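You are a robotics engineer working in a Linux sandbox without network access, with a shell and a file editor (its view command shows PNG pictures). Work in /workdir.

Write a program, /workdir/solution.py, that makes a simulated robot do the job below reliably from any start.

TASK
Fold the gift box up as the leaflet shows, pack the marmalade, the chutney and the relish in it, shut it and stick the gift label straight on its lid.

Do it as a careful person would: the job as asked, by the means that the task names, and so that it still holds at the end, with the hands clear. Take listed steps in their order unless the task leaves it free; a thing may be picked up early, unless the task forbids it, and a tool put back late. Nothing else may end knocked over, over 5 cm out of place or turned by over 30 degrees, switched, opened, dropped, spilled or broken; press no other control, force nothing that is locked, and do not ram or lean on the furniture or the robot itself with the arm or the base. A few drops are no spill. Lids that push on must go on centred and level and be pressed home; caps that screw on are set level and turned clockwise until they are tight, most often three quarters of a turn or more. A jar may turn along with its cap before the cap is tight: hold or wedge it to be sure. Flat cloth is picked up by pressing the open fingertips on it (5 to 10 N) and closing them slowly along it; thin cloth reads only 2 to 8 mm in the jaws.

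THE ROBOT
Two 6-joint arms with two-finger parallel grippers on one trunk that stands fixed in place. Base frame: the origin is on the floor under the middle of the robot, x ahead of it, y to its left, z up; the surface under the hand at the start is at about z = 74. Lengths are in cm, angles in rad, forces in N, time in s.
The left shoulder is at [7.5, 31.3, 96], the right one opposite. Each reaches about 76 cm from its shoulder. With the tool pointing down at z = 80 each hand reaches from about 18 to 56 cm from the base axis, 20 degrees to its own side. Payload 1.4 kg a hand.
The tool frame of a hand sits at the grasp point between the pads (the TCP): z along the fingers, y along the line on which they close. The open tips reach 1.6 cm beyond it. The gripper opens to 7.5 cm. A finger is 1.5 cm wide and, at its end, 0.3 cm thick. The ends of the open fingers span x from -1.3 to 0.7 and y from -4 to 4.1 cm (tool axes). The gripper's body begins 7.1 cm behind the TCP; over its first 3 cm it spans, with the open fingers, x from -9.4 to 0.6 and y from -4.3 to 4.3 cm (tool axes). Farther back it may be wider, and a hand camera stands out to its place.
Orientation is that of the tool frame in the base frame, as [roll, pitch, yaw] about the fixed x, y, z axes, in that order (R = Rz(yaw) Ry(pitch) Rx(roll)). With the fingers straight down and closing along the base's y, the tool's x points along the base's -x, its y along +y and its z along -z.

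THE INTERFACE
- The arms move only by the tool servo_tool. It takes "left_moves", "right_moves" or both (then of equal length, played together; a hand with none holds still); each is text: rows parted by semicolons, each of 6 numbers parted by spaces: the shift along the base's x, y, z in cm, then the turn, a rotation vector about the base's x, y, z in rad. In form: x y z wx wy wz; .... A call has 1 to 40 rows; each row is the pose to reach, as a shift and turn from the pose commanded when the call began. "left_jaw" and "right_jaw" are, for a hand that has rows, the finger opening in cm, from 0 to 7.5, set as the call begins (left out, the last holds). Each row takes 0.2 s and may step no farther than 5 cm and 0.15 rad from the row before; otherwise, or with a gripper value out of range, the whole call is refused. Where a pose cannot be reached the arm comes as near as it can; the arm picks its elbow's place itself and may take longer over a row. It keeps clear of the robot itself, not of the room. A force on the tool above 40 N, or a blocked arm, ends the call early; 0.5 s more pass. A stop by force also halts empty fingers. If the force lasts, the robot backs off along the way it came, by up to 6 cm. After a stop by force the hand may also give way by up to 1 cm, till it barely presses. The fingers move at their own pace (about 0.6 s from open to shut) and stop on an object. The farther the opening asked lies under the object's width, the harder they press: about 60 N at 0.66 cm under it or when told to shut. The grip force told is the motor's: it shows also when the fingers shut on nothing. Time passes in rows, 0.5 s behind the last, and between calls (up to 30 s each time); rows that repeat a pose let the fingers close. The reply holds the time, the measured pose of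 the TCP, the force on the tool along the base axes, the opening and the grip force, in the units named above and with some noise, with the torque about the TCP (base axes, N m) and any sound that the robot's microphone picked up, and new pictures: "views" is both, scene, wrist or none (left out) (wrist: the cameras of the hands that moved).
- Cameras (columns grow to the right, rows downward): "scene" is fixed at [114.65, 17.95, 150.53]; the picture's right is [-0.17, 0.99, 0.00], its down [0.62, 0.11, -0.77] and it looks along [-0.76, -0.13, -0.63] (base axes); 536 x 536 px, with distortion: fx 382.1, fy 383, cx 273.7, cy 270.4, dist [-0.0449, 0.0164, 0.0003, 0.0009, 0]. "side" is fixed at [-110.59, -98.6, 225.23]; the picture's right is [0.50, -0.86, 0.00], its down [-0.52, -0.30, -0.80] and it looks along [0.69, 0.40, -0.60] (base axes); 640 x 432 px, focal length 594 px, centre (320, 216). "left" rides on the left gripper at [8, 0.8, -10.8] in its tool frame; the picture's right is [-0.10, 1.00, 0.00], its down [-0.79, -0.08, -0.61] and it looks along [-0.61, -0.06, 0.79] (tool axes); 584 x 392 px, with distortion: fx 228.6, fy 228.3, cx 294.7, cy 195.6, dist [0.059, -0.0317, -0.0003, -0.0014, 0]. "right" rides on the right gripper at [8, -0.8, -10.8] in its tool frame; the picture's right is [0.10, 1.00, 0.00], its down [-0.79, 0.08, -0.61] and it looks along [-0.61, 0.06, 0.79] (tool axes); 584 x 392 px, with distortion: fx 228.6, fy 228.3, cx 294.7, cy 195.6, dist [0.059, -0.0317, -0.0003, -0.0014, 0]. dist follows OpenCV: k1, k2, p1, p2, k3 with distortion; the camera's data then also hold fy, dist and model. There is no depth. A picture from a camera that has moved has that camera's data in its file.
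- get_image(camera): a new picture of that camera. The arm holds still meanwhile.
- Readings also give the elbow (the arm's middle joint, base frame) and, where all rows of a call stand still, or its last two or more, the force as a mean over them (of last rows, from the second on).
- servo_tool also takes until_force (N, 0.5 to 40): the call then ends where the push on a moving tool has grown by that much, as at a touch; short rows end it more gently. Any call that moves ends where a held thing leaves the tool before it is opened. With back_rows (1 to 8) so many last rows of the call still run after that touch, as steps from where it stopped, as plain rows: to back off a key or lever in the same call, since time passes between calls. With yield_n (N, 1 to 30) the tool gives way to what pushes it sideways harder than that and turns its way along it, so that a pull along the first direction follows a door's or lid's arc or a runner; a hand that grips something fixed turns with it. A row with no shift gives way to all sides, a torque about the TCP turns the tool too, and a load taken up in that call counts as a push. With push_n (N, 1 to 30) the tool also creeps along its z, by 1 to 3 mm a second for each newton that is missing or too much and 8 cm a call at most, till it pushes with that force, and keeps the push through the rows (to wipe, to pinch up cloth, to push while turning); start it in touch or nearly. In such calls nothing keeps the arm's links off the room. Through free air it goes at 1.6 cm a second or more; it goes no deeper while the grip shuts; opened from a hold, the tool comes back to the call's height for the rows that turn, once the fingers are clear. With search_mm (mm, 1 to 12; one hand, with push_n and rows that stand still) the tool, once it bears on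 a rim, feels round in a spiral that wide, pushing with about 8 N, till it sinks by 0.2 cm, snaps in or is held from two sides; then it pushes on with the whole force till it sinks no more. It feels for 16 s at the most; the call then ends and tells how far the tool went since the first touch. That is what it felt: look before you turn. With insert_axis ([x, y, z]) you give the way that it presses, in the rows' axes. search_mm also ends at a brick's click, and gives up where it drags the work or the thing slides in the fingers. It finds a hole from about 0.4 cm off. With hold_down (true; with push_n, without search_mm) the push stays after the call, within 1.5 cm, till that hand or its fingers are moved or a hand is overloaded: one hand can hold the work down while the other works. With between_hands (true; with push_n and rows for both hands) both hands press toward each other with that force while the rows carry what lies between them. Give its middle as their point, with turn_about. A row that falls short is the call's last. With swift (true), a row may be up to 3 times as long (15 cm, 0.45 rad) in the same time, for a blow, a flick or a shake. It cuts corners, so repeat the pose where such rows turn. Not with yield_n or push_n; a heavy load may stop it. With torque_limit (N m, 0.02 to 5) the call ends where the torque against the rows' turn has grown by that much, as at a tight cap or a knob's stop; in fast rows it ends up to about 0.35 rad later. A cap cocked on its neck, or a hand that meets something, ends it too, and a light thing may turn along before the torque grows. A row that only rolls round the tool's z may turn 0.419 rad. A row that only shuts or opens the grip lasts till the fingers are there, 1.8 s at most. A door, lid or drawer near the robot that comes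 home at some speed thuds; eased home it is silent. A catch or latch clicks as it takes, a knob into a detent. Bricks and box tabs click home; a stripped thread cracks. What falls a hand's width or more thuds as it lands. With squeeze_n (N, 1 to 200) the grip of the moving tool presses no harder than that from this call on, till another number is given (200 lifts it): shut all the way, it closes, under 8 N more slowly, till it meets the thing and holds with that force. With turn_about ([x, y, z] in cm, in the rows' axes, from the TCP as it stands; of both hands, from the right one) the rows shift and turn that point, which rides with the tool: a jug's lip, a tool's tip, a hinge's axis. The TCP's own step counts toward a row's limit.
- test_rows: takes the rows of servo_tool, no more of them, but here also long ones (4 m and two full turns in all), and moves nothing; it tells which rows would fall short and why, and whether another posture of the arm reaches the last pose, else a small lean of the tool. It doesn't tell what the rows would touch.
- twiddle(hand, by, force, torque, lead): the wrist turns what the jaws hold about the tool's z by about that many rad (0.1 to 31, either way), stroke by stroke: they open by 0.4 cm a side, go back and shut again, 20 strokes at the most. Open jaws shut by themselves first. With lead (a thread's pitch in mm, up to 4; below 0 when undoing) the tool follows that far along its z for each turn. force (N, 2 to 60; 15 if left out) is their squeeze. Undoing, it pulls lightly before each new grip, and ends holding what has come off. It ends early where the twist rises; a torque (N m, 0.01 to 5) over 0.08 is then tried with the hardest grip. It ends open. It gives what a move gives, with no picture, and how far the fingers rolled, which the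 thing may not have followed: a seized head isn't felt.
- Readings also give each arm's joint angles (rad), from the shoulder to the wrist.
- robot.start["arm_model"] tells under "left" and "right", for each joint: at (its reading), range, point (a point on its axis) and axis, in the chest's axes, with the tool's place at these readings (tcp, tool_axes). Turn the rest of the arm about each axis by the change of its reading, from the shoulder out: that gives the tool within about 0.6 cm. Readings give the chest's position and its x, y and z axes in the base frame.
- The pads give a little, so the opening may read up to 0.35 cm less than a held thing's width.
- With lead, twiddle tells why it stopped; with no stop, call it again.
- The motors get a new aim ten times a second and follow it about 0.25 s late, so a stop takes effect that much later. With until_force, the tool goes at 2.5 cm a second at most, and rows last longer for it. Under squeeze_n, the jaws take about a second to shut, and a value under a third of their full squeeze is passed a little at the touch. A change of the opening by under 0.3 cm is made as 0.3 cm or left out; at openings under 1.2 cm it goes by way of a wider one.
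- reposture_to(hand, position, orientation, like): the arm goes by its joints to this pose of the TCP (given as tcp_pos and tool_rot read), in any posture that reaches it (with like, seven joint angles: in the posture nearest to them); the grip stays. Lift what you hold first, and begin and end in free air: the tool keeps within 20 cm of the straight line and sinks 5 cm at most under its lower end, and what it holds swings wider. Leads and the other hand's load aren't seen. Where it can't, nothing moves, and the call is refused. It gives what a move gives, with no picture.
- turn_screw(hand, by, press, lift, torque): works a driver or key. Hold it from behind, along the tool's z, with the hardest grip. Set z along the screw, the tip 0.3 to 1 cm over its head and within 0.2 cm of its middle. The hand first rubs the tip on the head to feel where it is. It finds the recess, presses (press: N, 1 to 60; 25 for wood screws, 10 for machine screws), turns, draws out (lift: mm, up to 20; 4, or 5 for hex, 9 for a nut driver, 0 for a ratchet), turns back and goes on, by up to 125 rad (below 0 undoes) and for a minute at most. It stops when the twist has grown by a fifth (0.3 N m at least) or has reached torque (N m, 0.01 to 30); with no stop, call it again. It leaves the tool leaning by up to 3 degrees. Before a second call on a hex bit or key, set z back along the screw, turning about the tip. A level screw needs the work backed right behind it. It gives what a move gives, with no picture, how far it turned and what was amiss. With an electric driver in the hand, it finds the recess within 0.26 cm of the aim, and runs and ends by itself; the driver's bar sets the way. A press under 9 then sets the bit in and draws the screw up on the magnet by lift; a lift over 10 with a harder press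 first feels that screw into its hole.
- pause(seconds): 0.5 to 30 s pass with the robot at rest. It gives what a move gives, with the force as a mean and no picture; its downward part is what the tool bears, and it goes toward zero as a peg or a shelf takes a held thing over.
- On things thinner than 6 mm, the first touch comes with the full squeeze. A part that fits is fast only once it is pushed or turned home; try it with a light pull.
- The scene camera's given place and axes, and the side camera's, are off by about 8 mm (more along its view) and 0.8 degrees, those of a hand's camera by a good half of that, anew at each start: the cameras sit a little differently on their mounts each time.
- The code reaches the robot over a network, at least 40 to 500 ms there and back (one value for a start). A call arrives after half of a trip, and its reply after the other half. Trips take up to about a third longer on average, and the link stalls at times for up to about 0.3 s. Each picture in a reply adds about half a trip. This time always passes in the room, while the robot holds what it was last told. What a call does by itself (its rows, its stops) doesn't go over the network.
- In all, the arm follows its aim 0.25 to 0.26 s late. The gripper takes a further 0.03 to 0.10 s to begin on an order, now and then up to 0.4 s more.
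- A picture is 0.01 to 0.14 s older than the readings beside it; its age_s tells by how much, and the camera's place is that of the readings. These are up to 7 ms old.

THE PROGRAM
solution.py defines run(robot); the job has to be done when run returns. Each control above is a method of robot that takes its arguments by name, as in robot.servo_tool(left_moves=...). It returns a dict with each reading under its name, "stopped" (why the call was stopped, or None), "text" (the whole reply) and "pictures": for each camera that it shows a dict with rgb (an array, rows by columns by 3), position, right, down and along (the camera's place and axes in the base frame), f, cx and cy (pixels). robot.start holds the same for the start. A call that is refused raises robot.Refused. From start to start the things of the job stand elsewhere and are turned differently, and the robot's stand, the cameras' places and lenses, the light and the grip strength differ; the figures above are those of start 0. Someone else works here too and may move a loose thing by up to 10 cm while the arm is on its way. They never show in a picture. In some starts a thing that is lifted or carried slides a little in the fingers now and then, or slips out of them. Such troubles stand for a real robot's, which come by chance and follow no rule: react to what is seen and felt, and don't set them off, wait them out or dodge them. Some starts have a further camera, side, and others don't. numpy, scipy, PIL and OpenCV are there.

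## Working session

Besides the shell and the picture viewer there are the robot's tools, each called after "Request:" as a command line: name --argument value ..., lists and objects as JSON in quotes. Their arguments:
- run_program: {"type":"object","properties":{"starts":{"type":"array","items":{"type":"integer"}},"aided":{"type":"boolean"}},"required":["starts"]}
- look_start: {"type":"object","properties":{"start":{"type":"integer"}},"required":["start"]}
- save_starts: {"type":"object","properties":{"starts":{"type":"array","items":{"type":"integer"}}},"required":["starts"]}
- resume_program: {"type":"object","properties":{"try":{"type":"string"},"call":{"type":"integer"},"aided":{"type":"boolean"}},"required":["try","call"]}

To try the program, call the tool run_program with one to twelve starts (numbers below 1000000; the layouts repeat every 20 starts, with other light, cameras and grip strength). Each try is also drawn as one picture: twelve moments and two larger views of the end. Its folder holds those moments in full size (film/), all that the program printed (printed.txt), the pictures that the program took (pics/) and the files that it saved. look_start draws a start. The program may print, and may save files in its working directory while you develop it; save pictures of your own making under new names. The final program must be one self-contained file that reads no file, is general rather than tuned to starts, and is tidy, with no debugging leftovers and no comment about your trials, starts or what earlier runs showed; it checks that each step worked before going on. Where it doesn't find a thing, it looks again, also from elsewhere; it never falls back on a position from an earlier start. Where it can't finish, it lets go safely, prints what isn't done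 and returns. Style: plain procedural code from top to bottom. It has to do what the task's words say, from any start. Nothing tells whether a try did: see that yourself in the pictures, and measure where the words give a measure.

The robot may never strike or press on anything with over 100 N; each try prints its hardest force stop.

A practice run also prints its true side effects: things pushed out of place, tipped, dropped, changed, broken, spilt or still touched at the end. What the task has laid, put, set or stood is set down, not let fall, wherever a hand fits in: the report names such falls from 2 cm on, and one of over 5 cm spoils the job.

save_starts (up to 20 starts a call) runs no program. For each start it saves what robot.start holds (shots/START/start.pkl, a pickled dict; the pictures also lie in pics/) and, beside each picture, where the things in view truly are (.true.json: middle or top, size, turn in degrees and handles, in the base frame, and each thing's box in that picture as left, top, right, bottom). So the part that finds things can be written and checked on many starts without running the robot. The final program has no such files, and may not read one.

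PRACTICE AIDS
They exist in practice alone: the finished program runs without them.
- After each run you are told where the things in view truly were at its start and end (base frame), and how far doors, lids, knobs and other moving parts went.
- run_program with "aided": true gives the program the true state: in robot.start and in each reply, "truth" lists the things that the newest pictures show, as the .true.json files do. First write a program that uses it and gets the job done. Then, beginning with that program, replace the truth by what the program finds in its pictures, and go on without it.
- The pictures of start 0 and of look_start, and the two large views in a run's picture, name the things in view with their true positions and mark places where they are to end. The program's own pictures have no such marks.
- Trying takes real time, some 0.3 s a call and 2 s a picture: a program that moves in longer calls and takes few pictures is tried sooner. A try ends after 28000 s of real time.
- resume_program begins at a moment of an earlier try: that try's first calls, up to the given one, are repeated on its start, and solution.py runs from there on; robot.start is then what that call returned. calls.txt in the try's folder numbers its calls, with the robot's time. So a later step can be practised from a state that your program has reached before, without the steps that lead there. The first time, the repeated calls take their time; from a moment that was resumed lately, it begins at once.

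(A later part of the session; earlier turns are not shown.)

```bash
cd /workdir && cat src/g_fold.py
```

```text
# ---------------------------------------------------------------- ways to fold

def attitudes():
    """Tool axes spread evenly from pointing down to pointing level."""
    k = np.arange(170) + 0.5
    tilt, toward = np.arccos(1 - k / 170), k * np.pi * (3 - 5 ** 0.5)
    return (turn(EZ, toward[:, None]) @ turn(EY, tilt[:, None]) @ turn(EZ, np.arange(0, 360, 15) * DEG - toward[:, None]) @ DOWN).reshape(-1, 3, 3)


ATTITUDES = attitudes()
STEEP = ATTITUDES[ATTITUDES[:, 2, 2] < -0.72][::5]
NAIL = np.array([0, 0, 1.35])
ON_BASE = [(x, y) for x in (-3.5, 0, 3.5) for y in (1, 4.5, 8)]
ON_FLAP = [(x, y) for x in (-4.5, -2, 1, 4) for y in (14.5, 15.7)]


def presses(hand, spots, scenes, force, level=CARD):
    """Poses in which the shut fingers press on spots of level card and are clear of everything in all scenes, and their room."""
    spots, axes = np.repeat([[x, y, level + 0.3] for x, y in spots], len(STEEP), 0), np.tile(STEEP, (len(spots), 1, 1))
    poses = placed(axes, apply(S['box'], spots), NAIL)
    spare = slack_of_reachable(hand, Step(poses, 0, -force * EZ, touch=lying()), alone=True)
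    spots, poses, spare = (part[spare > -0.3] for part in (spots, poses, spare))
    middles, now = body(hand, ik(hand, poses)[0], 0), panel_frames()
    for changes in scenes:
        moved = {name: frame for name, frame in panel_frames(changes).items() if not np.allclose(frame, now[name])}
        if 'box' in changes:
            step = Step(placed(poses[:, :3, :3], apply(changes['box'], spots), NAIL), 0, -force * EZ, TIP, changes, lying())
            spare = np.minimum(spare, slack_of_reachable(hand, step, spare > -0.3, True))
        elif moved:
            spare = np.minimum(spare, card_slack(middles, moved, ()))
    if not (spare > -0.3).any():
        raise Trouble('the %s hand has no room to hold the box' % hand)
    return Step(poses[spare > -0.3], 0, -force * EZ), spare[spare > -0.3]


def best_plans(hand, plans, costs, purpose):
    spare = rate(hand, plans)
    costs = tightness(spare).max(0) + tightness(spare).mean(0) + costs + 0.1 * S['retry'] * np.random.default_rng(S['retry']).random(len(plans))
    chosen(hand, plans, spare, costs, purpose)
    if spare.min(0).max() < -0.4:
        raise Trouble('the %s hand has no room to %s' % (hand, purpose))
    return [(plans[k], costs[k]) for k in np.argsort(costs)[:12] if spare[:, k].min() >= -0.4]


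def hold_for(hand, rated, spots):
    """Picks the plan for a hand and the place of the other hand that go together best, holds the box down there and takes the hand to its start."""
    holder, scenes = other(hand), [step.folds for step in rated[0][0] if step.folds]
    if min(box_room(S['box'][None], changes) for changes in scenes) < min(0.3, box_room(S['box'][None]) - 0.1):
        raise Trouble('the card has no room to be folded')
    holds, spare = presses(holder, [(x, y * SIDE[holder]) for x, y in spots], scenes[::-1], 18)
    balls = bodies(holder, holds)
    stays = (np.abs(holds.pose - S[holder]['goal'].pose) < [0.05, 0.05, 0.05, 0.5]).all((1, 2)) & S[holder]['holding']
    room = np.array([np.min([arms_slack(balls, bodies(hand, step)) for step in steps[::-2]], 0) for steps, _ in rated])
    spin = np.array([np.max([abs(np.cross(apply(step.pose, step.point) - apply(holds.pose, TIP), step.force)[:, 2]) for step in steps], 0) for steps, _ in rated])
    costs = 0.03 * spin + 0.04 * np.linalg.norm(apply(holds.pose, TIP) - S['box'][:3, 3], axis=1) + tightness(spare) + 3 * tightness(room / 5) + 0.7 * holds.pose[:, 2, 2] - stays + 99 * (room < 0) + [[cost] for _, cost in rated]
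    plan, hold = np.unravel_index(costs.argmin(), costs.shape)
    say('hold', holder, min(spare[hold], room[plan, hold]), Step(holds.pose[hold]), rated[plan][0][1])
    if room[plan, hold] < 0:
        raise Trouble('the hands have no room side by side')
    T, steps = holds.pose[hold], rated[plan][0]
    goals = {one: way for one, way, idle in [(holder, [Step(shift(2 * EZ) @ T)], stays[hold]), (hand, steps, S[hand]['laden'])] if not idle}
    if goals:
        approach(goals)
    if holder in goals:
        move({holder: [Step(T), Step(T, force=holds.force)]}, pace=0.7, rest=0)
        S[holder]['holding'] = True
    return steps


def slide_box(target, force=7):
    """Slides the blank over the table under the fingertips of both hands."""
    start = S['box']
    scenes = [{'box': between(start, target, t)} for t in np.linspace(0.24, 1.2, 5)]  # the card creeps back under the fingers
    ways = {}
    for hand, s in SIDE.items():
        spots = [(x, s * y) for x in (-3.5, 0, 3.5) for y in ((7, 12, 15) if S['folds'][hand + ' outer'] < 5 else (6.5,))] + [(9, s * 12), (18, s * 12)] * bool(S['folds']['back'] + S['folds']['lid'] < 6)
        holds, spare = presses(hand, spots, scenes, force, LABEL_SEAT[2] if S['folds']['lid'] > 80 else CARD)
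        inmost = (s * apply(inv(start), bodies(hand, holds)[1])[..., 1] - RADII)[:, :-len(FOREARM)].min(1)
        T = holds.pose[np.argmin(tightness(spare) + tightness(inmost / 4) + 0.7 * holds.pose[:, 2, 2])]
        places = [apply(box @ inv(start) @ T, NAIL) for box in [start] + [scene['box'] for scene in scenes]]
        rub = [0.38 * force * (b - a) / (np.linalg.norm(b - a) + 0.05) for a, b in zip(places, places[1:])]
        ways[hand] = [Step(T), Step(T, force=-force * EZ)] + [Step(placed(T[:3, :3], p, NAIL), force=f - force * EZ) for p, f in zip(places, rub[:1] + rub)]
    approach({hand: [Step(shift(2 * EZ) @ way[0].pose)] for hand, way in ways.items()})
    move(ways, pace=0.6)
    for _ in range(1):
        move({hand: [S[hand]['goal']._replace(force=S[hand]['goal'].force + lag(hand) * [1.3, 1.3, 0])] for hand in SIDE})
    for hand in SIDE: probe(hand, "slide")
    note_box(target)
    move({hand: [Step(way[-1].pose), Step(shift(2.5 * EZ) @ way[-1].pose)] for hand, way in ways.items()}, rest=0)


def across(frame, tilt, lean, flip):
    """Tool axes that close across a crease: tilted in the sense of the fold, and leaning along the crease."""
    return frame[:3, :3] @ folded(tilt) @ turn(EX, lean * DEG) @ turn(EZ, flip * np.pi / 2) @ DOWN


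def pad_end(lean, flip, half):
    """The lowest point of a pad; half is its distance from the jaws' middle toward the panel's free edge."""
    return np.array([0.6 * np.sign(lean * flip), -flip * half, 1.6])


def pinch_up(hand, name, places):
    """Starts a fold in a panel that lies on the table: one fingertip stands before the edge, the other behind the crease; they close, and the hand tips over."""
    frame, rest, length = crease(name), S['folds'][name] * DEG, panel_length(name)
    span = length * np.cos(rest)
    jaw, tilt = min(7.5, span + 1.2), 37 - S['folds'][name] * ('inner' in name)
    touch, gap = lying(0.8), (jaw - span) / 2

    def plan(place, lean, flip):
        heel, toe = pad_end(lean, flip, -jaw / 2), pad_end(lean, flip, jaw / 2)

        def step(point, out, height, tilt, down=0):
            return Step(placed(across(frame, tilt, lean, flip), apply(frame, [out, place, height - CARD / 2]), point), jaw, -down * EZ, point, None, touch)
        return [step(toe, span + gap + 0.2, 2 + length * np.sin(rest), -4), step(toe, span + gap, 1, -4), step(toe, span + gap, 0, -4), step(toe, span + gap, 0, -4, 5),
                step(heel, -gap, CARD, -2.5, 15), step(heel, -gap, 0.4, tilt / 2, 18), step(heel, -gap, 0.4, tilt, 18), step(heel, -gap, 1, tilt), step(heel, -gap, 4.4, tilt / 2)]
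    choices = [(place, lean, flip) for place in places for lean in range(-30, 31, 6) for flip in (1, -1)]
    steps = best_plans(hand, [plan(*choice) for choice in choices], [0.01 * abs(lean) for _, lean, _ in choices], 'pinch the ' + name)[0][0]
    approach({hand: steps})
    miss = ZERO
    for _ in range(4):
        move({hand: [step._replace(pose=shift(miss) @ step.pose) for step in steps[1:4]]}, pace=0.4, rest=0)
        log('toe', -frame[:3, :3].T @ (lag(hand) - miss))
        if abs((lag(hand) - miss) @ frame[:3, 0]) < 0.22:
            break
        miss = miss + 0.8 * (lag(hand) - miss) * [1, 1, 0]
    toe, heel = steps[3].point, steps[4].point
    stand = placed(steps[4].pose[:3, :3], [*apply(where(hand), toe)[:2], TABLE], toe)
    move({hand: [Step(stand, jaw, -20 * EZ, (2 * heel + toe) / 3)]}, pace=0.3)
    set_jaw(hand, span - 0.6, 1, squeeze_n=12)
    heel = heel * [1, opening(hand) / jaw, 1]
    foot = np.minimum(apply(where(hand), heel), [np.inf, np.inf, TABLE + 0.4])
    move({hand: [step._replace(pose=placed(step.pose[:3, :3], foot, heel), jaw=span - 0.6, point=heel) for step in steps[5:7]]}, rest=0)
    log('gaps %.2f %.2f foot %.2f' % (2 * abs(heel[1]), opening(hand), apply(inv(frame), foot)[0]))
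    set_jaw(hand, 7.5, squeeze_n=200)
    move({hand: [step._replace(jaw=7.5) for step in steps[7:]]}, pace=1.5, spin=0.08, rest=0)
    note_fold(name, S['folds'][name] + tilt)


def scoop(name, stance, jaw, tilt, angle, push=1, out=0, up=0):
    """The step in which the outer finger of the open hand bears on a panel's edge or, once the panel leans away, on its back."""
    place, lean, flip = stance
    frame, length = crease(name), panel_length(name)
    depth = np.interp(angle, [55, 85, 120], [np.clip((length * np.sin(S['folds'][name] * DEG) - 0.35) / np.cos(tilt * DEG), 0.3, 1.8), 2.4, 1.8])
    tip = folded(angle) @ [length, place, -CARD / 2] - depth * folded(max(angle, 90 + tilt)) @ EX + out * EX + up * folded(tilt) @ EZ
    force = push * frame[:3, :3] @ folded(angle) @ [-np.interp(angle - tilt, [30, 70], [3, 0]), 0, resistance(name, angle) / np.hypot(*tip[::2])]
    point = pad_end(lean, flip, jaw / 2)
    return Step(placed(across(frame, tilt, lean, flip), apply(frame, tip), point), jaw, force, point, {name: angle}, lying() + (name,))


def scoop_to(name, stance, jaw, first, last, end):
    rest = S['folds'][name]
    return ([scoop(name, stance, jaw, first, rest, 0, out, up) for out, up in [(1, 2.5), (1, 0), (0.1, 0)]]
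            + [scoop(name, stance, jaw, np.interp(angle, [60, 90], [first, last]), angle) for angle in np.linspace(rest, end, int((end - rest) / 14) + 2)])


def stances(places, most=33):
    return [(place, lean, flip) for place in places for lean in np.linspace(-most, most, 7) for flip in (1, -1)]


def sweep_over(hand, name, places, end):
    """Folds a panel whose edge is off the table far over, and lets it come back gently."""
    rest = rest_after(name, end)

    def plan(stance, first, last):
        back = [scoop(name, stance, 3.5, last, rest + part * (end - rest), part) for part in (0.75, 0.5, 0.25)]
        return scoop_to(name, stance, 3.5, first, last, end) + back + [scoop(name, stance, 3.5, last, rest, 0, 1, up) for up in (0, 5)]
    choices = [(stance, first, last) for stance in stances(places) for first, last in [(-8, 0), (-15, -15), (-22, -10), (-30, -15)]]
    steps = hold_for(hand, best_plans(hand, [plan(*choice) for choice in choices], [0.006 * abs(stance[1]) + 0.05 * first for stance, first, _ in choices], 'fold the ' + name), ON_BASE)
    low = [step for step in steps[1:-5] if step.folds[name] < max(65, S['folds'][name] + 1)]
    move({hand: low}, pace=0.4)
    follow(hand, steps[1 + len(low):-5] + steps[-6:-5], pace=0.5); show(hand)
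    move({hand: steps[-5:]}, rest=0)
    note_fold(name, end)


def take_up(hand, name, places, course, spots=None):
    """Raises a panel whose edge is off the table till the fingers can grip it, and carries it through a list of folds."""
    upright = panel_frames({name: 90})[name]

    def plan(stance, first):
        grip = scoop(name, stance, 4.5, 0, 90, 0, 2.1)

        def carried(folds, jaw=0, back=0):
            T = panel_frames(folds)[name] @ inv(upright) @ grip.pose @ shift([0, 0, -back])
            return Step(T, jaw, carrying_force(folds, name, T[:3, 3]) * (jaw == 0), ZERO, folds, grip.touch)
        return (scoop_to(name, stance, 4.5, first, 0, 90) + [scoop(name, stance, 1.5, 0, 90)] + [carried(folds) for folds in [{name: 90}] + course]
                + [carried(course[-1], 3.5), carried(course[-1], 3.5, 3.5)])
    choices = [(stance, first) for stance in stances(places) for first in (-22, -15, -8, -1)]
    rated = best_plans(hand, [plan(*choice) for choice in choices], [0.004 * abs(stance[1]) + 0.04 * first for stance, first in choices], 'raise the ' + name)
    split = -len(course) - 2
    steps = hold_for(hand, [(steps[:split] if spots else steps, cost) for steps, cost in rated], ON_BASE)
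    steps = next(whole for whole, _ in rated if whole[0] is steps[0])
    play(hand, steps[1:split], pace=0.4)
    set_jaw(hand, 0, 1); probe(hand, 'grip')
    S['worn'][name] = 30
    S[hand]['laden'] = True
    if spots:
        hold_for(hand, [(steps[split - 1:], 0)], spots)
    move({hand: steps[split:-2]}); show(hand)
    S[hand]['laden'] = False
    set_jaw(hand, 3.5, 1)
    S['folds'].update(course[-1])
    move({hand: steps[-2:]}, rest=0)


def carrying_force(folds, held, point):
    """The push at a point of the held panel that keeps the first of the folds against its crease, with a little pull away from the crease."""
    name = next(iter(folds))
    frame, torque = crease(name, folds), resistance(name, folds[name])
    if name != held:
        point, torque = crease(held, folds)[:3, 3], torque - resistance(held, folds[held], 90)
    arm = apply(inv(frame), point) * [1, 0, 1]
    return frame[:3, :3] @ (np.cross(-EY, arm) * torque / (arm @ arm) + unit(arm))


def attitude_chain(spares):
    """The cheapest smooth chain of attitudes through stations; each of spares gives the room at its station for the attitudes wanted."""
    turns = np.zeros((len(ATTITUDES), 1))
    chains, costs, least = np.zeros((1, 0), int), np.zeros(1), np.full(1, 9.0)
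    for spare_at in spares:
        spare = spare_at(turns.min(1) < 0.5)
        total = costs + np.where(turns < 0.5, 2 * turns ** 2, 1e9)
        kept = np.argsort(total.min(1) + tightness(spare))[:np.clip((spare > -1).sum(), 1, 300)]
        before = total.argmin(1)[kept]
        chains, costs, least = np.c_[chains[before], kept], total[kept, before] + tightness(spare[kept]), np.minimum(least[before], spare[kept])
        turns = np.arccos(np.clip((ATTITUDES.reshape(-1, 9) @ ATTITUDES[kept].reshape(-1, 9).T - 1) / 2, -1, 1))
    best = np.argmin(costs + len(spares) * tightness(least))
    return least[best], ATTITUDES[chains[best]]


def push_plan(hand, name, end, point, alone=True, sways=()):
    """The start, the way there and the way back for a fingertip that folds an upright panel; it bears on its back at a point given on the flat blank. Sways are folds that may give meanwhile."""
    rest, back = S['folds'][name], rest_after(name, end)
    angles, sense = np.linspace(rest, end, int(abs(end - rest) / 18) + 2), np.sign(end - rest)
    radius = (point - PANELS[name].hinge[:2]) @ PANELS[name].out[:2]
    touched = min(PANELS, key=lambda panel: outside(PANELS[panel].corners, np.array(point)))

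    def step(finger, R, angle, torque=0, gap=0):
        T = panel_frames({name: angle})[touched]
        reach = 0.3 + np.abs(T[:3, 2] @ R)[..., :2] @ [0.3, 0.15 * (finger == 0)]
        nail = NAIL + 2.65 * finger * EY
        at = apply(T, [*point, CARD / 2]) - np.multiply.outer(reach + gap + CARD / 2, sense * T[:3, 2])
        return Step(placed(R, at, nail), 5 * abs(finger), torque / radius * T[:3, 2], nail, {name: angle}, () if gap else (touched,))

    def room(finger, angle, gap, wanted):
        spare = slack_of_reachable(hand, step(finger, ATTITUDES, angle, gap=gap), wanted, alone)
        spare, bearing = np.minimum(spare, 4 * spare), step(finger, ATTITUDES, angle)
        for sway in sways or [{}]:
            spare = np.minimum(spare, slack_of_reachable(hand, bearing._replace(folds={name: angle, **sway}), spare > -0.25, alone))
        return spare
    plans = []
    for finger in (0, 1, -1):
        plans.append(attitude_chain([partial(room, finger, angle, np.interp(angle, [50, 110], [1.5, 0.8])) for angle in angles]) + (finger,))
        if plans[-1][0] > 0.25:
            break
    spare, chain, finger = max(plans, key=lambda plan: plan[0])
    steps = [step(finger, R, angle, resistance(name, angle)) for R, angle in zip(chain, angles)]
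    say('push %d' % finger, hand, spare, steps[0], steps[len(steps) // 2], steps[-1])
    if spare < -0.4:
        raise Trouble('the %s hand has no room to fold the %s' % (hand, name))
    way = [(R, angle) for R, angle in zip(chain, angles) if sense * (angle - back) > -18][::-1]
    return (step(finger, chain[0], rest, gap=1.5), steps,
            [step(finger, R, angle, sense * max(sense * resistance(name, angle, end), 0)) for R, angle in way] + [step(finger, *way[-1], gap=0.8)])


def push_over(hand, name, end, point, sways=()):
    start, forth, back = push_plan(hand, name, end, point, sways=sways)
    hold_for(hand, [([start] + forth, 0)], ON_BASE + [(0, 13)])
    move({hand: forth[:4]}, pace=0.6, rest=0); show(hand)
    move({hand: forth[4:]}, pace=0.6, rest=2); show(hand)
    move({hand: back}, spin=0.06, rest=0)
    note_fold(name, end)


def fold_ear(hand, name):
    wall = PANELS[name].parent
    push_over(hand, name, 157, (8.3 * np.sign(PANELS[name].hinge[0]), 13 * SIDE[hand]), [{wall: S['folds'][wall] - 3}, {wall: max(S['most'][wall], 66) + 4}])


def raise_side(hand):
    """Slips a finger under the front edge of a side's inner wall and swings the whole side up, without bending it any further."""
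    outer, inner, s = hand + ' outer', hand + ' inner', SIDE[hand]
    jaw, end = 5.5, 94

    def plan(tilt, yaw):
        R = S['box'][:3, :3] @ turn(EZ, -s * yaw * DEG) @ turn(EY, -tilt * DEG) @ turn(EZ, s * np.pi / 2) @ DOWN

        def step(angle, bend=0, ahead=0.6, up=0):
            folds = {outer: angle, inner: S['folds'][inner] + bend}
            edge = apply(panel_frames(folds)[inner], [-5.15, s * np.interp(angle, [0, 60], [22, 21]), 0])
            point = np.array([0.6, -np.sign(R[2, 1]) * jaw / 2, 1.6 - np.interp(angle, [20, 60], [under / -R[2, 2], 2.4])])
            return Step(placed(R, edge + S['box'][:3, :3] @ [ahead, 0, up], point), jaw, ZERO, point, folds, (inner,))
        return ([step(start, 0, -2, 3), step(start, 0, -2), step(start)] + [step(angle, 16) for angle in np.linspace(start + 5, end, 7)]
                + [step(angle, 8) for angle in (70, 55)] + [step(38), step(36, 0, -3)])
    start, under = S['folds'][outer], min(apply(panel_frames()[inner], [0, s * 22, 0])[2] - TABLE - 0.35, 1.5)
    choices = [(tilt, yaw) for tilt in (42, 47, 52) for yaw in range(-24, 25, 8)]
    rated = best_plans(hand, [plan(*choice) for choice in choices], [0.01 * abs(yaw) - 0.02 * tilt for tilt, yaw in choices], 'raise its side')
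    steps = hold_for(hand, rated, ON_BASE)
    for k in range(1, 10, 2):
        move({hand: steps[k:k + 2]}, pace=0.5)
    show(hand)
    move({hand: steps[11:]}, pace=0.5)
    note_fold(outer, end - 12)


def wall_grip(name, stance, angle, jaw, out=0, down=0):
    """The step in which the fingers reach over a wall from its top."""
    place, lean, flip = stance
    frame, double = crease(name), name.endswith('outer')
    tip = apply(frame, folded(angle) @ [3.3 + out, place, 0.33 * double])
    return Step(placed(across(frame, angle - 90, lean, flip), tip, TIP), jaw, -down * EZ, TIP, {name: angle}, tuple(panel for panel in PANELS if panel.split()[0] == name.split()[0] and 'wing' not in panel))


def carry_box(hand, target):
    """Takes the box by the finished wall on the hand's side, slides it to a pose and keeps hold of it there."""
    start = S['box']

    def plan(stance):
        steps = [wall_grip(hand + ' outer', stance, 90, *part) for part in [(4, 5), (4, 0), (0, 0, 1.5)]]
        return steps + [steps[-1]._replace(pose=box @ inv(start) @ steps[-1].pose, folds={'box': box}) for box in (between(start, target, t) for t in (0.33, 0.67, 1))]
    choices = stances((-2, 0, 2), 42)
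    steps = best_plans(hand, [plan(stance) for stance in choices], [0.005 * abs(stance[1]) for stance in choices], 'take the box')[0][0]
    approach({hand: steps})
    move({hand: steps[1:2]})
    set_jaw(hand, 0, 1, squeeze_n=30)
    check(0.4 < opening(hand) < 1.6, 'the wall is not in the hand'); probe(hand, 'wall')
    move({hand: steps[2:] + [steps[-1]._replace(force=-7 * EZ)]})
    note_box(target)


def ear_hold(hand):
    """Steps that lay a finger's back edge across the back ear of the hand's side and draw the back wall upright by it, till the other finger bears on the front ear."""
    ears, s = (hand + ' back ear', hand + ' front ear'), SIDE[hand]

    def plan(lean, swing):
        R = across(crease('front'), 0, s * lean, -s) @ turn(unit([1, 0, -1]), s * swing * DEG)
        jaw = 2.8 * np.cos(swing * DEG) - 1
        edge = np.array([-1.8, -s * (jaw / 2 + 0.3), 0.25])

        def step(part, down=0, ahead=0, inward=0, height=0):
            folds = {name: S['folds'][name] + part * (end - S['folds'][name]) for name, end in [('back', 92), (ears[0], 90)]}
            at = apply(panel_frames(folds)[ears[0]], [10.9, 13.6 * s, CARD / 2])
            return Step(placed(R, at + height * EZ, edge), jaw, S['box'][:3, :3] @ [-ahead, -s * inward, -down], edge, {**folds, 'front': 90, 'lid': min(S['folds']['lid'], -1)}, ears)
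        return [step(0, height=2.5), step(0), step(0, 7)] + [step(part, 7, 1.5) for part in (0.2, 0.4, 0.6, 0.8, 1)] + [step(1, 8, 4.5), step(1, 14, 1, 1.5)]
    choices = [(lean, swing) for lean in range(18, 43, 6) for swing in (0, 10, 20, 30)]
    return best_plans(hand, [plan(*choice) for choice in choices], [0.01 * (swing - lean) for lean, swing in choices], 'hold the walls up')[0][0]


def hold_walls_up(hand):
    """Sets the front and back walls upright and keeps them so with one hand."""
    helper, drawing = other(hand), ear_hold(hand)
    rest = S['folds']['front']
    plans = [[wall_grip('front', stance, *part) for part in [(rest, 4.5, 5), (rest, 4.5), (91, 0), (91, 3), (91, 3, 5)]] for stance in stances((3 * SIDE[hand], 4.5 * SIDE[hand]))]
    room = np.array([min(arms_slack(bodies(helper, steps[k]), bodies(hand, drawing[-1])) for k in (2, 4)) for steps in plans])
    steps = best_plans(helper, plans, 3 * tightness(room / 3), 'take the front wall')[0][0]
    approach({helper: steps})
    move({helper: steps[1:2]})
    set_jaw(helper, 0, 1, squeeze_n=30)
    move({helper: steps[2:3]})
    S['folds']['front'] = 90
    travel({hand: drawing})
    move({hand: drawing[1:3]}, pace=0.4); probe(hand, 'landed')
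    move({hand: drawing[3:]}, pace=0.4); probe(hand, 'drawn')
    S['folds'].update({'back': 90, hand + ' back ear': 90})
    set_jaw(helper, 3, 1, squeeze_n=200)
    move({helper: steps[4:]}, rest=0)


def roll_over(hand):
    """Takes the half-raised side between the open fingers from outside, pushes it upright, turns its inner wall down and squeezes that home."""
    outer, top, inner = (hand + part for part in (' outer', ' top', ' inner'))
    frame, holder = crease(outer), other(hand)
    touch = (outer, top, inner, hand + ' front ear', hand + ' back ear')
    clear = apply(inv(frame) @ panel_frames()[inner], [0, 20.2 * SIDE[hand], -1.6]) + [3.1, 0, -3.1]

    def plan(first, last, lean, flip):
        def step(out, height, tilt, jaw, wall=0, rolled=0, push=0, down=0):
            point, place = np.array([0, -flip * max(jaw, 0.95) / 2, 1.6]), np.interp(height, [2, 4.5], [last, first])
            folds = {outer: wall, top: rolled / 2, inner: rolled / 2} if wall else None
            return Step(placed(across(frame, tilt, lean, flip), apply(frame, [out, place, height]), point), jaw, -push * frame[:3, 0] - down * EZ, point, folds, touch if wall else ())
        return [step(*clear[::2], -45, 4.4), step(5.5, 4.6, -45, 4.4, 70, 25, 1), step(2.8, 5, -45, 4.4, 82, 25, 1.5), step(0.9, 5.1, -42, 4.4, 90, 50, 3, 2), step(0.5, 5, -25, 4.4, 90, 85, 2.5, 2),
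                step(0.4, 4.6, -10, 4.4, 90, 110, 2, 3), step(0.4, 3.6, -4, 4.4, 90, 140, 1.5, 4), step(0.3, 2.2, 0, 4.4, 90, 150, 1, 3), step(0.14, 2.2, 0, 0, 90, 180, 0, 3),
                step(0.14, 1.8, 0, 1, 90, 180, -3, 7), step(1.2, 2.2, 0, 5, 90, 180), step(1.2, 9, 0, 5, 90, 180)]
    choices = [(first, last, lean, flip) for first, last in [(0, 0), (0, 1.5), (0, -1.5), (1, -1), (-1, 1)] for lean in range(-42, 43, 6) for flip in (1, -1)]
    rated = best_plans(hand, [plan(*choice) for choice in choices], [0.004 * abs(lean) + 0.03 * abs(first - last) for first, last, lean, _ in choices], 'roll its side over')
    steps = rated[0][0]
    travel({hand: steps})
    move({hand: steps[1:8]}, pace=0.4); show(hand)
    S['clicks'] = 0
    for _ in range(3):
        if not S['clicks']:
            move({hand: steps[8:9]}, rest=3)
            set_jaw(hand, 1, 1)
            move({hand: steps[9:10]}, pace=0.3); show(hand)
    move({hand: steps[10:]}, rest=0)
    S['folds'].update(steps[-1].folds)


def raise_back(hand):
    """Takes the lid's flap, and by it swings the lid and the back wall as far over as there is room."""
    course = [dict(back=a, tuck=b) for a, b in [(20, 70), (50, 45), (80, 20), (110, -10), (142, -48), (153, -60), (130, -35), (105, -15), (85, 0)]]
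    take_up(hand, 'tuck', SIDE[hand] * np.array([0, 3, 5.5]), [folds for folds in course if folds['back'] < 150 or box_room(S['box'][None], folds) > 0.3], ON_FLAP)
    S['folds'].update(back=68, lid=8, tuck=-16)


def close_side(hand):
    """Rolls a half-raised side over the ears, while the other hand keeps the walls upright and the box in its place."""
    holder = other(hand)
    if locked(holder):
        carry_box(holder, S['box'])
    else:
        hold_walls_up(holder)
    if S['folds']['lid'] > -8:
        start, forth, back = push_plan(hand, 'lid', -50, (21.5, 0), False)
        travel({hand: [start]})
        move({hand: forth}, pace=0.6)
        move({hand: back}, spin=0.06, rest=0)
        note_fold('lid', -50)
    survey([hand])
    check(min(S['folds']['front'], S['folds']['back']) > 83, 'the walls are not upright')
    roll_over(hand)
```

```bash
cd /workdir && cat src/c_ctl.py src/z_dbg.py
```

```text
# ---------------------------------------------------------------- moving the soft arms

FLEX = np.array([0, 0.03, 0.01, 0.19, 0.26, 0]) * DEG  # bend that the motors don't read, per N m
PLAY = np.array([0.17, 0.03, 0.03, 0.11, 0.15, 0]) * DEG  # and play that they don't read
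DRAG = np.array([0.35, 1.15, 1.05, 0.85, 0.95, 0.87]) * DEG  # how far friction keeps each joint behind its aim


def motor_angles(hand):
    return np.delete(np.array(S['reply'][hand + '_joint angles']), 2)


def unread(hand, q):
    torques = gravity(hand, q)
    return S[hand]['offset'] + FLEX * torques + PLAY * np.r_[-S[hand]['swung'], np.tanh(20 * torques[1:])]


def true_angles(hand):
    q = motor_angles(hand)
    return q + unread(hand, q)


def where(hand):
    return fk(hand, true_angles(hand)) if S['robot'] else S[hand]['goal'].pose


def as_read(hand, q):
    return inv(S[hand]['base']) @ fk(hand, q)


def opening(hand):
    return S['reply'][hand + '_finger_gap'] if S['robot'] else S[hand]['goal'].jaw


def check(condition, complaint):
    """In a rehearsal, all goes as planned."""
    if S['robot'] and not condition:
        raise Trouble(complaint)


def set_goal(hand, step):
    S[hand].update(goal=step, body=bodies(hand, step))


def anchor(hand):
    """Gives the arm its present pose as an absolute aim, so that later rows start from a known pose."""
    q = np.clip(motor_angles(hand), Q_LOW + 0.02, Q_HIGH - 0.02)
    T = as_read(hand, q)
    with suppress(S['robot'].Refused):
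        S['reply'] = S['robot'].reposture_to(hand=hand, position=T[:3, 3].tolist(), like=np.insert(q, 2, 0).tolist(),
                                             orientation=Rotation.from_matrix(T[:3, :3]).as_euler('xyz').tolist())
    S[hand].update(aim=T, want=q, way=np.zeros(6))
    set_goal(hand, S[hand]['goal']._replace(pose=where(hand), force=ZERO))


def begin(robot):
    start = robot.start
    cameras = {name: camera_pose(picture) for name, picture in start['pictures'].items()}
    S.update(robot=robot, reply=start, cameras=cameras, caution=0, clicks=0, retry=0, tries={}, views=[], blocks={}, table=rectangle(0, 99, 99), folds=dict.fromkeys(PANELS, 0), worn=dict.fromkeys(PANELS, 0), most=dict.fromkeys(PANELS, 0))
    for hand in SIDE:
        T = pose(Rotation.from_euler('xyz', start[hand + '_tool_rot']).as_matrix(), start[hand + '_tcp_pos'])
        S[hand] = dict(offset=np.zeros(6), base=np.eye(4), stand=np.eye(4), swung=0, mount=inv(T) @ cameras.pop(hand), drag=DRAG, bias=np.zeros(6),
                       goal=Step(T, opening(hand)), holding=False, laden=False, load=LOAD[0, :3])
        anchor(hand)


def between(A, B, t):
    return placed(rotvec(t * logrot(B[:3, :3] @ A[:3, :3].T)) @ A[:3, :3], (1 - t) * apply(A, TIP) + t * apply(B, TIP), TIP)


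def apart(A, B):
    return max(np.linalg.norm(apply(A, p) - apply(B, p)) for p in (TIP, ZERO)), np.linalg.norm(logrot(B[:3, :3] @ A[:3, :3].T))


def aim_for(hand, T, force, point):
    """The pose to command so that the tool truly comes to T against the joints' friction and pushes with force."""
    arm = S[hand]
    q = ik(hand, T)[0]
    q = q - unread(hand, q) + give(hand, q, force, point)
    change = (q - arm['want']) / (0.15 * DEG)
    arm.update(way=np.clip(arm['way'] + change, -1, 1), swung=np.clip(arm['swung'] + 0.3 * change[0], -1, 1), want=q)
    drag = arm['drag'] * [1, 0.28 + 0.1 * abs(gravity(hand, q)[1]), 1, 1, 1, 1]
    return as_read(hand, np.clip(q + arm['way'] * drag + arm['bias'], Q_LOW + 0.005, Q_HIGH - 0.005))


def rows_to(aims):
    """The aims of each hand, with as many aims between them as the limits on a row ask for."""
    rows = {hand: [S[hand]['aim']] for hand in aims}
    for together in zip(*aims.values()):
        count = max(int(max(length / 4.6, angle / 0.145)) + 1 for length, angle in (apart(rows[hand][-1], T) for hand, T in zip(aims, together)))
        for hand, T in zip(aims, together):
            rows[hand] += [between(rows[hand][-1], T, (k + 1) / count) for k in range(count)]
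    return {hand: poses[1:] for hand, poses in rows.items()}


def send(aims, **options):
    """Plays lists of aims, one list for each hand. Card that only brushes past both fingers can stop a call, which is then taken up again."""
    while S['robot'] and all(aims.values()):
        rows = rows_to(aims)
        for hand in rows:
            start, part = S[hand]['aim'], rows[hand][:40]
            options[hand + '_moves'] = '; '.join(' '.join('%.5f' % v for v in np.r_[T[:3, 3] - start[:3, 3], logrot(T[:3, :3] @ start[:3, :3].T)]) for T in part)
            S[hand]['aim'] = part[-1]
        reply = S['reply'] = S['robot'].servo_tool(**options)
        stop, done = reply['stopped'], 40
        S['clicks'] += reply['text'].count('click')
        if any(float(cm) + 8 * float(rad) > 1.5 for cm, rad in re.findall(r'short by ([\d.]+) cm and ([\d.]+) rad', reply['text'])):
            stop = 'out of reach'
        if stop:
            rows = {hand: rows.get(hand, [S[hand]['aim']] * max(map(len, rows.values()))) for hand in SIDE}
            goals = {hand: S[hand]['goal'] for hand in SIDE}
            for hand in SIDE:
                anchor(hand)
            lost = re.search(r'(\d*) \((\w+) hand\): the held thing left', stop)
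            if not lost or S[lost[2]]['laden']:
                raise Trouble('a move ended early: ' + stop)
            done = int(lost[1] or len(part)) - 1
            for hand in SIDE:
                set_goal(hand, goals[hand])
        aims = {hand: poses[done:] for hand, poses in rows.items()}


def move(ways, pace=1.0, spin=0.035, rest=1, **options):
    """Takes hands through lists of steps, at pace cm and spin rad a row; the jaws go to the last step's opening at once. A hand that holds the box pushes back."""
    if not S['robot']:
        for hand, steps in ways.items():
            set_goal(hand, steps[-1])
        return
    for hand, steps in list(ways.items()):
        holder = S[other(hand)]
        if holder['holding'] and not holder['goal'].jaw and any(np.any(step.force) for step in steps + [S[hand]['goal']]):
            ways.setdefault(other(hand), [holder['goal']._replace(force=np.r_[-step.force[:2], holder['goal'].force[2]]) for step in steps])
    aims = {hand: [] for hand in ways}
    for hand in ways:
        S[hand]['want'] = motor_angles(hand)
        if ways[hand][-1].jaw != S[hand]['goal'].jaw:
            options[hand + '_jaw'] = float(np.clip(ways[hand][-1].jaw, 0, 7.5))
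    for together in zip(*ways.values()):
        legs = [(hand, S[hand]['goal'], step) for hand, step in zip(ways, together)]
        count = max(int(max(*np.divide(apart(a.pose, b.pose), [pace, spin]), np.linalg.norm(b.force - a.force) / 3) - 1e-6) + 1 for _, a, b in legs)
        for hand, a, b in legs:
            aims[hand] += [aim_for(hand, between(a.pose, b.pose, t), a.force + t * (b.force - a.force), b.point) for t in np.arange(1, count + 1) / count]
            set_goal(hand, b)
    send({hand: rows + rows[-1:] * rest for hand, rows in aims.items()}, **options)


def play(hand, steps, **options):
    """Takes a hand through steps, with a call for each opening of the jaws."""
    for _, part in groupby(steps, lambda step: step.jaw):
        move({hand: list(part)}, **options)


def set_jaw(hand, jaw, rows=3, **options):
    """Moves the fingers alone."""
    set_goal(hand, S[hand]['goal']._replace(jaw=jaw))
    send({hand: [S[hand]['aim']] * rows}, **{hand + '_jaw': float(np.clip(jaw, 0, 7.5))}, **options)


def let_go(hand):
    """Takes a hand off the card that it presses or grips."""
    arm, goal = S[hand], S[hand]['goal']
    arm['holding'] = False
    if (goal.touch or np.any(goal.force)) and not arm['laden']:
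        jaw = max(goal.jaw, 3.5 * bool(goal.touch))
        if jaw > goal.jaw or np.any(goal.force):
            move({hand: [Step(goal.pose, jaw)]}, rest=0, squeeze_n=200)
        ends = np.array([shift(far * unit(up * EZ - goal.pose[:3, 2])) @ goal.pose for far in (4, 8) for up in (0, 0.5, 3)])
        room = slack(hand, Step(np.r_[ends, [goal.pose]], jaw))
        if room[-1] < 0.2:
            move({hand: [Step(ends[np.argmax(np.minimum(room[:-1], 0.2))], jaw)]}, rest=0)
        set_goal(hand, Step(*arm['goal'][:2]))


def route(hand, step):
    """Joint angles, one set for each row, that take a hand through free air to a step."""
    way = [true_angles(hand)]
    way += find_way(hand, way[0], ik(hand, step.pose)[0], step.jaw)
    rows = [way[:1]]
    for a, b in zip(way, way[1:]):
        poses = fk(hand, np.linspace(a, b, 13))
        spent = np.cumsum([0] + [max(np.divide(apart(*pair), [4, 0.135])) + 1e-6 for pair in zip(poses, poses[1:])])
        rows += [a + np.outer(np.interp(np.linspace(0, spent[-1], int(spent[-1]) + 2)[1:], spent, np.linspace(0, 1, 13)), b - a), [b]]
    return np.concatenate(rows)


def stagger(routes, jaws):
    """Routes of one length, in which the second hand sets out as early as it safely may."""
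    (first, these), (second, those) = routes.items()
    gaps = np.array([arms_gap(body(second, those, jaws[second]), middles) for middles in body(first, these, jaws[first])])
    for wait in range(len(these)):
        times = np.arange(max(len(these), wait + len(those)))
        i, j = np.minimum(times, len(these) - 1), np.clip(times - wait, 0, len(those) - 1)
        if (gaps[i, j] > 6)[(i < len(these) - 1) & (j > 0)].all():
            return {first: these[i], second: those[j]}


def hindered(hand, steps):
    return min(arms_slack(bodies(hand, step), S[other(hand)]['body']) for step in steps) < 1.5


def busy(hand):
    return S[hand]['laden'] or bool(S[hand]['goal'].touch) or np.any(S[hand]['goal'].force)


def travel(plans):
    """Takes hands through free air to the first of their steps, and an idle hand out of the way of those steps."""
    hands = sorted(plans, key=lambda hand: hindered(hand, plans[hand][:1]))
    for hand in hands:
        let_go(hand)
        S[hand]['base'] = S[hand]['stand']
    if not busy(other(hands[0])) and hindered(hands[0], plans[hands[0]][:1 if hands[1:] else None]):
        park(other(hands[0]))
    starts, jaws, routes = {hand: Step(where(hand), S[hand]['goal'].jaw) for hand in hands}, {hand: plans[hand][0].jaw for hand in hands}, {}
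    for hand in hands:
        routes[hand] = S['robot'] and route(hand, plans[hand][0])
        set_goal(hand, Step(*plans[hand][0][:2]))
    if S['robot']:
        for hand in hands:
            set_goal(hand, starts[hand])
        rows = stagger(routes, jaws) if hands[1:] else routes
        move({hand: [Step(T, jaws[hand]) for T in fk(hand, rows[hand][1:])] for hand in hands}, pace=4.5, spin=0.145, rest=0, squeeze_n=200)
        for hand in hands:
            learn_friction(hand, routes[hand][-1] - routes[hand][-5:][0])


def carry(hand, steps, load):
    """Travels with a thing in the fingers; load is its middle in the tool's frame."""
    S[hand]['load'] = load
    try:
        travel({hand: [step._replace(jaw=0) for step in steps]})
    finally:
        S[hand]['load'] = LOAD[0, :3]


def learn_friction(hand, moved):
    """Adapts the model of the joints' friction to where a free move has ended."""
    arm = S[hand]
    miss = np.clip(arm['want'] - motor_angles(hand), -0.8 * DEG, 0.8 * DEG) * (arm['way'] * moved > 2 * DEG)
    arm['drag'] = np.clip(arm['drag'] + 0.15 * miss * arm['way'], 0.5 * DRAG, 1.7 * DRAG)
    arm['bias'] = np.clip(arm['bias'] + 0.15 * miss, -0.5 * DEG, 0.5 * DEG)


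def parked(hand):
    return Step(pose(DOWN, [30, 38 * SIDE[hand], 98]), S[hand]['goal'].jaw)


def park(hand):
    travel({hand: [parked(hand)]})


def lag(hand):
    goal = S[hand]['goal']
    return apply(goal.pose, goal.point) - apply(where(hand), goal.point)


def follow(hand, steps, **options):
    """Takes a hand through steps one by one, pushing the harder the more it has fallen behind."""
    extra = ZERO
    for step in steps:
        move({hand: [step._replace(force=step.force + extra)]}, rest=0, **options)
        extra = 0.9 * extra + 1.6 * lag(hand)
        extra = extra / max(1, np.linalg.norm(extra) / 6)

import pickle, os, time
np.set_printoptions(precision=2, suppress=True, linewidth=200)
TRUTH = {}; CALLS = [0]; REAL = {}; OFF = []; NOTES = []
LONG = {'front wall': 'front', 'back wall': 'back', 'tuck flap': 'tuck', 'lid': 'lid'}
for _s in SIDE: LONG.update({_s + ' front ear': _s + ' front ear', _s + ' back ear': _s + ' back ear', _s + ' outer wall': _s + ' outer', _s + ' wall top': _s + ' top', _s + ' inner wall': _s + ' inner', _s + ' lid wing': _s + ' wing'})
def short(n): return n if ' ' not in n else ''.join(w[0] for w in n.split())
def log(*a):
    if S['robot'] and not OFF: print(CALLS[0], *a, file=open('log.txt', 'a'))
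    elif S.get('verbose'): print(*a)
def note(t):
    NOTES.append(t); log('##' if t[0] == ' ' or not S['robot'] else '## %.0fs' % S['reply']['time_s'], t)
class Spy:
    def __init__(self, robot): self.r = robot; self.start = robot.start; self.Refused = robot.Refused
    def __getattr__(self, k):
        def f(**kw):
            t0 = time.time(); r = getattr(self.r, k)(**kw); CALLS[0] += 1; REAL.setdefault(kw.get('camera', k), []).append(time.time() - t0)
            for t in r.get('truth', []) if r.get('pictures') else []: TRUTH[t['name']] = dict(t, call=CALLS[0])
            for l in r['text'].split('\n'):
                if any(w in l for w in ('out of reach', 'sound', 'heard', 'click', 'thud')) and 'can: row 1 (' not in l: log('!!', l[:170])
            if r.get('stopped'): log('!! stopped', r['stopped'][:100])
            return r
        return f
def save_state(name):
    pickle.dump(({k: v for k, v in S.items() if k not in ('robot', 'reply', 'left', 'right', 'blocks', 'tries', 'views')}, {h: dict(S[h], goal=tuple(S[h]['goal'])) for h in SIDE}, {k: tuple(b) for k, b in S['blocks'].items()}, CALLS[0]), open(name + '.pkl', 'wb'))
def load_state(robot, path):
    a, arms, blocks, CALLS[0] = pickle.load(open('/workdir/runs/' + path + '.pkl', 'rb'))
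    if '/c' in path: CALLS[0] = int(path.split('/c')[1])
    S.update(a, tries={}, views=[], robot=None); S['blocks'] = {k: Block(*b) for k, b in blocks.items()}
    for h in SIDE: S[h] = arms[h]; set_goal(h, Step(*arms[h]['goal']))
    if robot: S.update(robot=Spy(robot), reply=robot.start)
def true_folds(since, T=TRUTH): return {LONG[n[9:]]: t['now'] for n, t in T.items() if 'now' in t and t['call'] > since}
def true_box(T=TRUTH):
    b = T['gift box']; yaw = (b['yaw'] + 90) * DEG
    d = [(np.arctan2(t['axis'][1], t['axis'][0]) - yaw + np.pi / 4) % (np.pi / 2) - np.pi / 4 for n, t in T.items() if 'wall' in n and t['call'] == b['call']]
    return on_table(*b['centre'][:2], yaw + np.mean(d + [0]))
def state_text(box, folds, was_box, was):
    d = inv(was_box) @ box
    return '%.0f %.0f %.0f (%.1f %.1f %.0f) ' % (*box[:2, 3], heading(box) / DEG, *d[:2, 3], heading(d) / DEG) + ' '.join('%s=%.0f(%.0f)' % (short(n), a, was[n]) for n, a in sorted(folds.items()) if abs(a - was[n]) > 3.5)
def tracked(state, fit):
    folds = dict(zip(NAMES[1:], state[3:])); T = on_table(*state[:3] * [1, 1, DEG]); text = ''
    if 'gift box' in TRUTH:
        got = true_folds(CALLS[0] - 3); d = inv(true_box()) @ T
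        for sd in SIDE:
            if sd + ' top' in got and sd + ' inner' in got and abs(got[sd + ' top'] - folds[sd + ' top']) < 25: got[sd + ' inner'] += got.pop(sd + ' top') - folds[sd + ' top']
        text = ' '.join('%s=%.0f' % (short(n), a) for n, a in got.items() if abs(a - folds[n]) > 5) + (' tilt %s' % TRUTH['gift box']['tilt'] if TRUTH['gift box']['tilt'] > 1 else '')
        if np.abs(d[:2, 3]).max() > .3 or abs(heading(d)) > DEG: text += ' off %.1f %.1f %.1f' % (*d[:2, 3], heading(d) / DEG)
    note('  > q%.2f ' % fit + state_text(T, folds, S['box'], S['folds']) + (' TRUE ' + text if text else ''))
    if S['reply']['time_s'] > LIMIT: raise KeyboardInterrupt
_survey = survey
def survey(hands=tuple(SIDE)):
    _survey(hands)
    if S['robot'] and len(hands) == 2: save_state('c%d' % (CALLS[0] - 2 - len(S['cameras'])))
LIMIT = 1500


def inbox(p): return apply(inv(S['box']), p)
def descr(step):
    T = inv(S['box']) @ step.pose
    return '(%.1f %.1f %.1f z%+.0f%+.0f%+.0f x%+.0f%+.0f%+.0f)' % (*apply(T, TIP), *T[:3, 2] * 9, *T[:3, 0] * 9)
def say(tag, hand, spare, *steps): log(' ', tag, hand[0], '%.2f' % spare, *[descr(s) for s in steps])
def why(hand, step, alone=True):
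    q, m = ik(hand, step.pose); a = body(hand, q, step.jaw); q2 = q + give(hand, q, step.force, step.point); b = body(hand, q2, step.jaw)
    o = {'limit%s' % q.round(1): (20 * (min(m, (q2 - Q_LOW).min(), (Q_HIGH - q2).min()) - .05) - S['caution'], 0), 'arms': (min(arms_gap(a, S[other(hand)]['body'][0]) - 1.5, arms_gap(b, S[other(hand)]['body'][1]) - 2.5), 0)}
    def put(k, g): o[k] = (g.min(), g.argmin())
    put('table', a[:, 2] - TABLE + .6 * ON_FINGER - RADII - MARGINS)
    for k, bl in S['blocks'].items(): put(k, block_distance(bl, a) - RADII - MARGINS - S['caution'])
    for k, f in panel_frames(step.folds).items(): put(k, panel_distance(k, f, a) + 9 * (k in step.touch) * ON_FINGER - RADII - MARGINS)
    put('trunk', np.min([block_distance(bl, p) for bl in TRUNK for p in (a, b)], 0) - RADII - .8 - S['caution'])
    if alone: del o['arms']
    k = min(o, key=lambda k: o[k][0]); return '%s#%d %.2f' % (k, o[k][1], o[k][0])
def chosen(hand, plans, spares, costs, purpose):
    if not (S['robot'] and not OFF or S.get('verbose')): return
    steps, spare = plans[costs.argmin()], spares[:, costs.argmin()]
    say(purpose, hand, spare.min(), steps[1], steps[len(steps) // 2], steps[-3])
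    if spare.min() < -0.4 and S.get('verbose'):
        full = np.array([[slack(hand, s, True) for s in p] for p in plans])
        for k in np.argsort(-full.min(1))[:2]: print('    step', full[k].argmin(), descr(plans[k][full[k].argmin()]), why(hand, plans[k][full[k].argmin()]))
    elif spare.min() < 0.1: log('  tight: step', spare.argmin(), 'of', len(steps), why(hand, steps[spare.argmin()]))
def probe(hand, tag=''):
    if not S['robot']: return
    r = S['reply']; g = S[hand]['goal']
    log('   ', tag, 'at', inbox(apply(where(hand), g.point)), 'lag', S['box'][:3, :3].T @ lag(hand), 'rot', (S['box'][:3, :3].T @ logrot(g.pose[:3, :3] @ where(hand)[:3, :3].T) / DEG).round(0), 'F', (S['box'][:3, :3].T @ r[hand + '_wrist_force']).round(0), 'gap', opening(hand), r[hand + '_finger_force'])
def show(hand):
    if not S['robot']: return
    probe(hand); S['tag'] = 'show'; look('scene'); S['tag'] = None
    if TRUTH: log('     ', state_text(true_box(), true_folds(CALLS[0] - 1), S['box'], S['folds']), 'tilt', TRUTH['gift box']['tilt'])
def label_now(tag):
    if not S['robot']: return
    S['tag'] = 'show'; look('scene'); S['tag'] = None
    if TRUTH: t = TRUTH['gift label']; log(tag, CALLS[0] - t['call'], apply(inv(true_box()), t['centre']), t['yaw'] - TRUTH['gift box']['yaw'], t['tilt'], t['foot_top_z'])
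_look = look
def look(name):
    v = _look(name); enc = lambda a: cv2.imencode('.png', a.astype(np.uint8), [cv2.IMWRITE_PNG_COMPRESSION, 1])[1]
    import sys
    pickle.dump(dict(view=(enc(v.rgb), v.pose, v.lens, v.dist, v.name, enc(v.clear)), call=CALLS[0], tag=S.get('tag') or sys._getframe(1).f_code.co_name, box=S['box'], folds=dict(S['folds']), q={h: true_angles(h) for h in SIDE}, gaps={h: opening(h) for h in SIDE},
                     blocks={k: tuple(b) for k, b in S['blocks'].items()}, note=NOTES[-1:], truth={n: t for n, t in TRUTH.items() if t['call'] == CALLS[0]}), open('views.pkl', 'ab'))
    return v
def wrapped(job):
    t0 = time.time()
    try: job()
    except (Trouble, KeyboardInterrupt) as e: print('GAVE UP', e, [n for n in NOTES if n[0] != ' '][-2:])
    except Exception as e:
        import traceback; traceback.print_exc(file=open('log.txt', 'a')); print('CRASH', repr(e)[:100], traceback.extract_tb(e.__traceback__)[-1][1:3])
    print('real %.0f cpu %.0f jobs %d' % (time.time() - t0, time.process_time(), len([n for n in NOTES if n[0] != ' '])))
    log({k: (len(v), round(sum(v))) for k, v in REAL.items()})
def scratch(robot, job):
    begin(Spy(robot))
    for t in robot.start.get('truth', []): TRUTH[t['name']] = dict(t, call=0)
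    wrapped(job)
def resume(robot, job):
    load_state(robot, FROM); wrapped(job)
```

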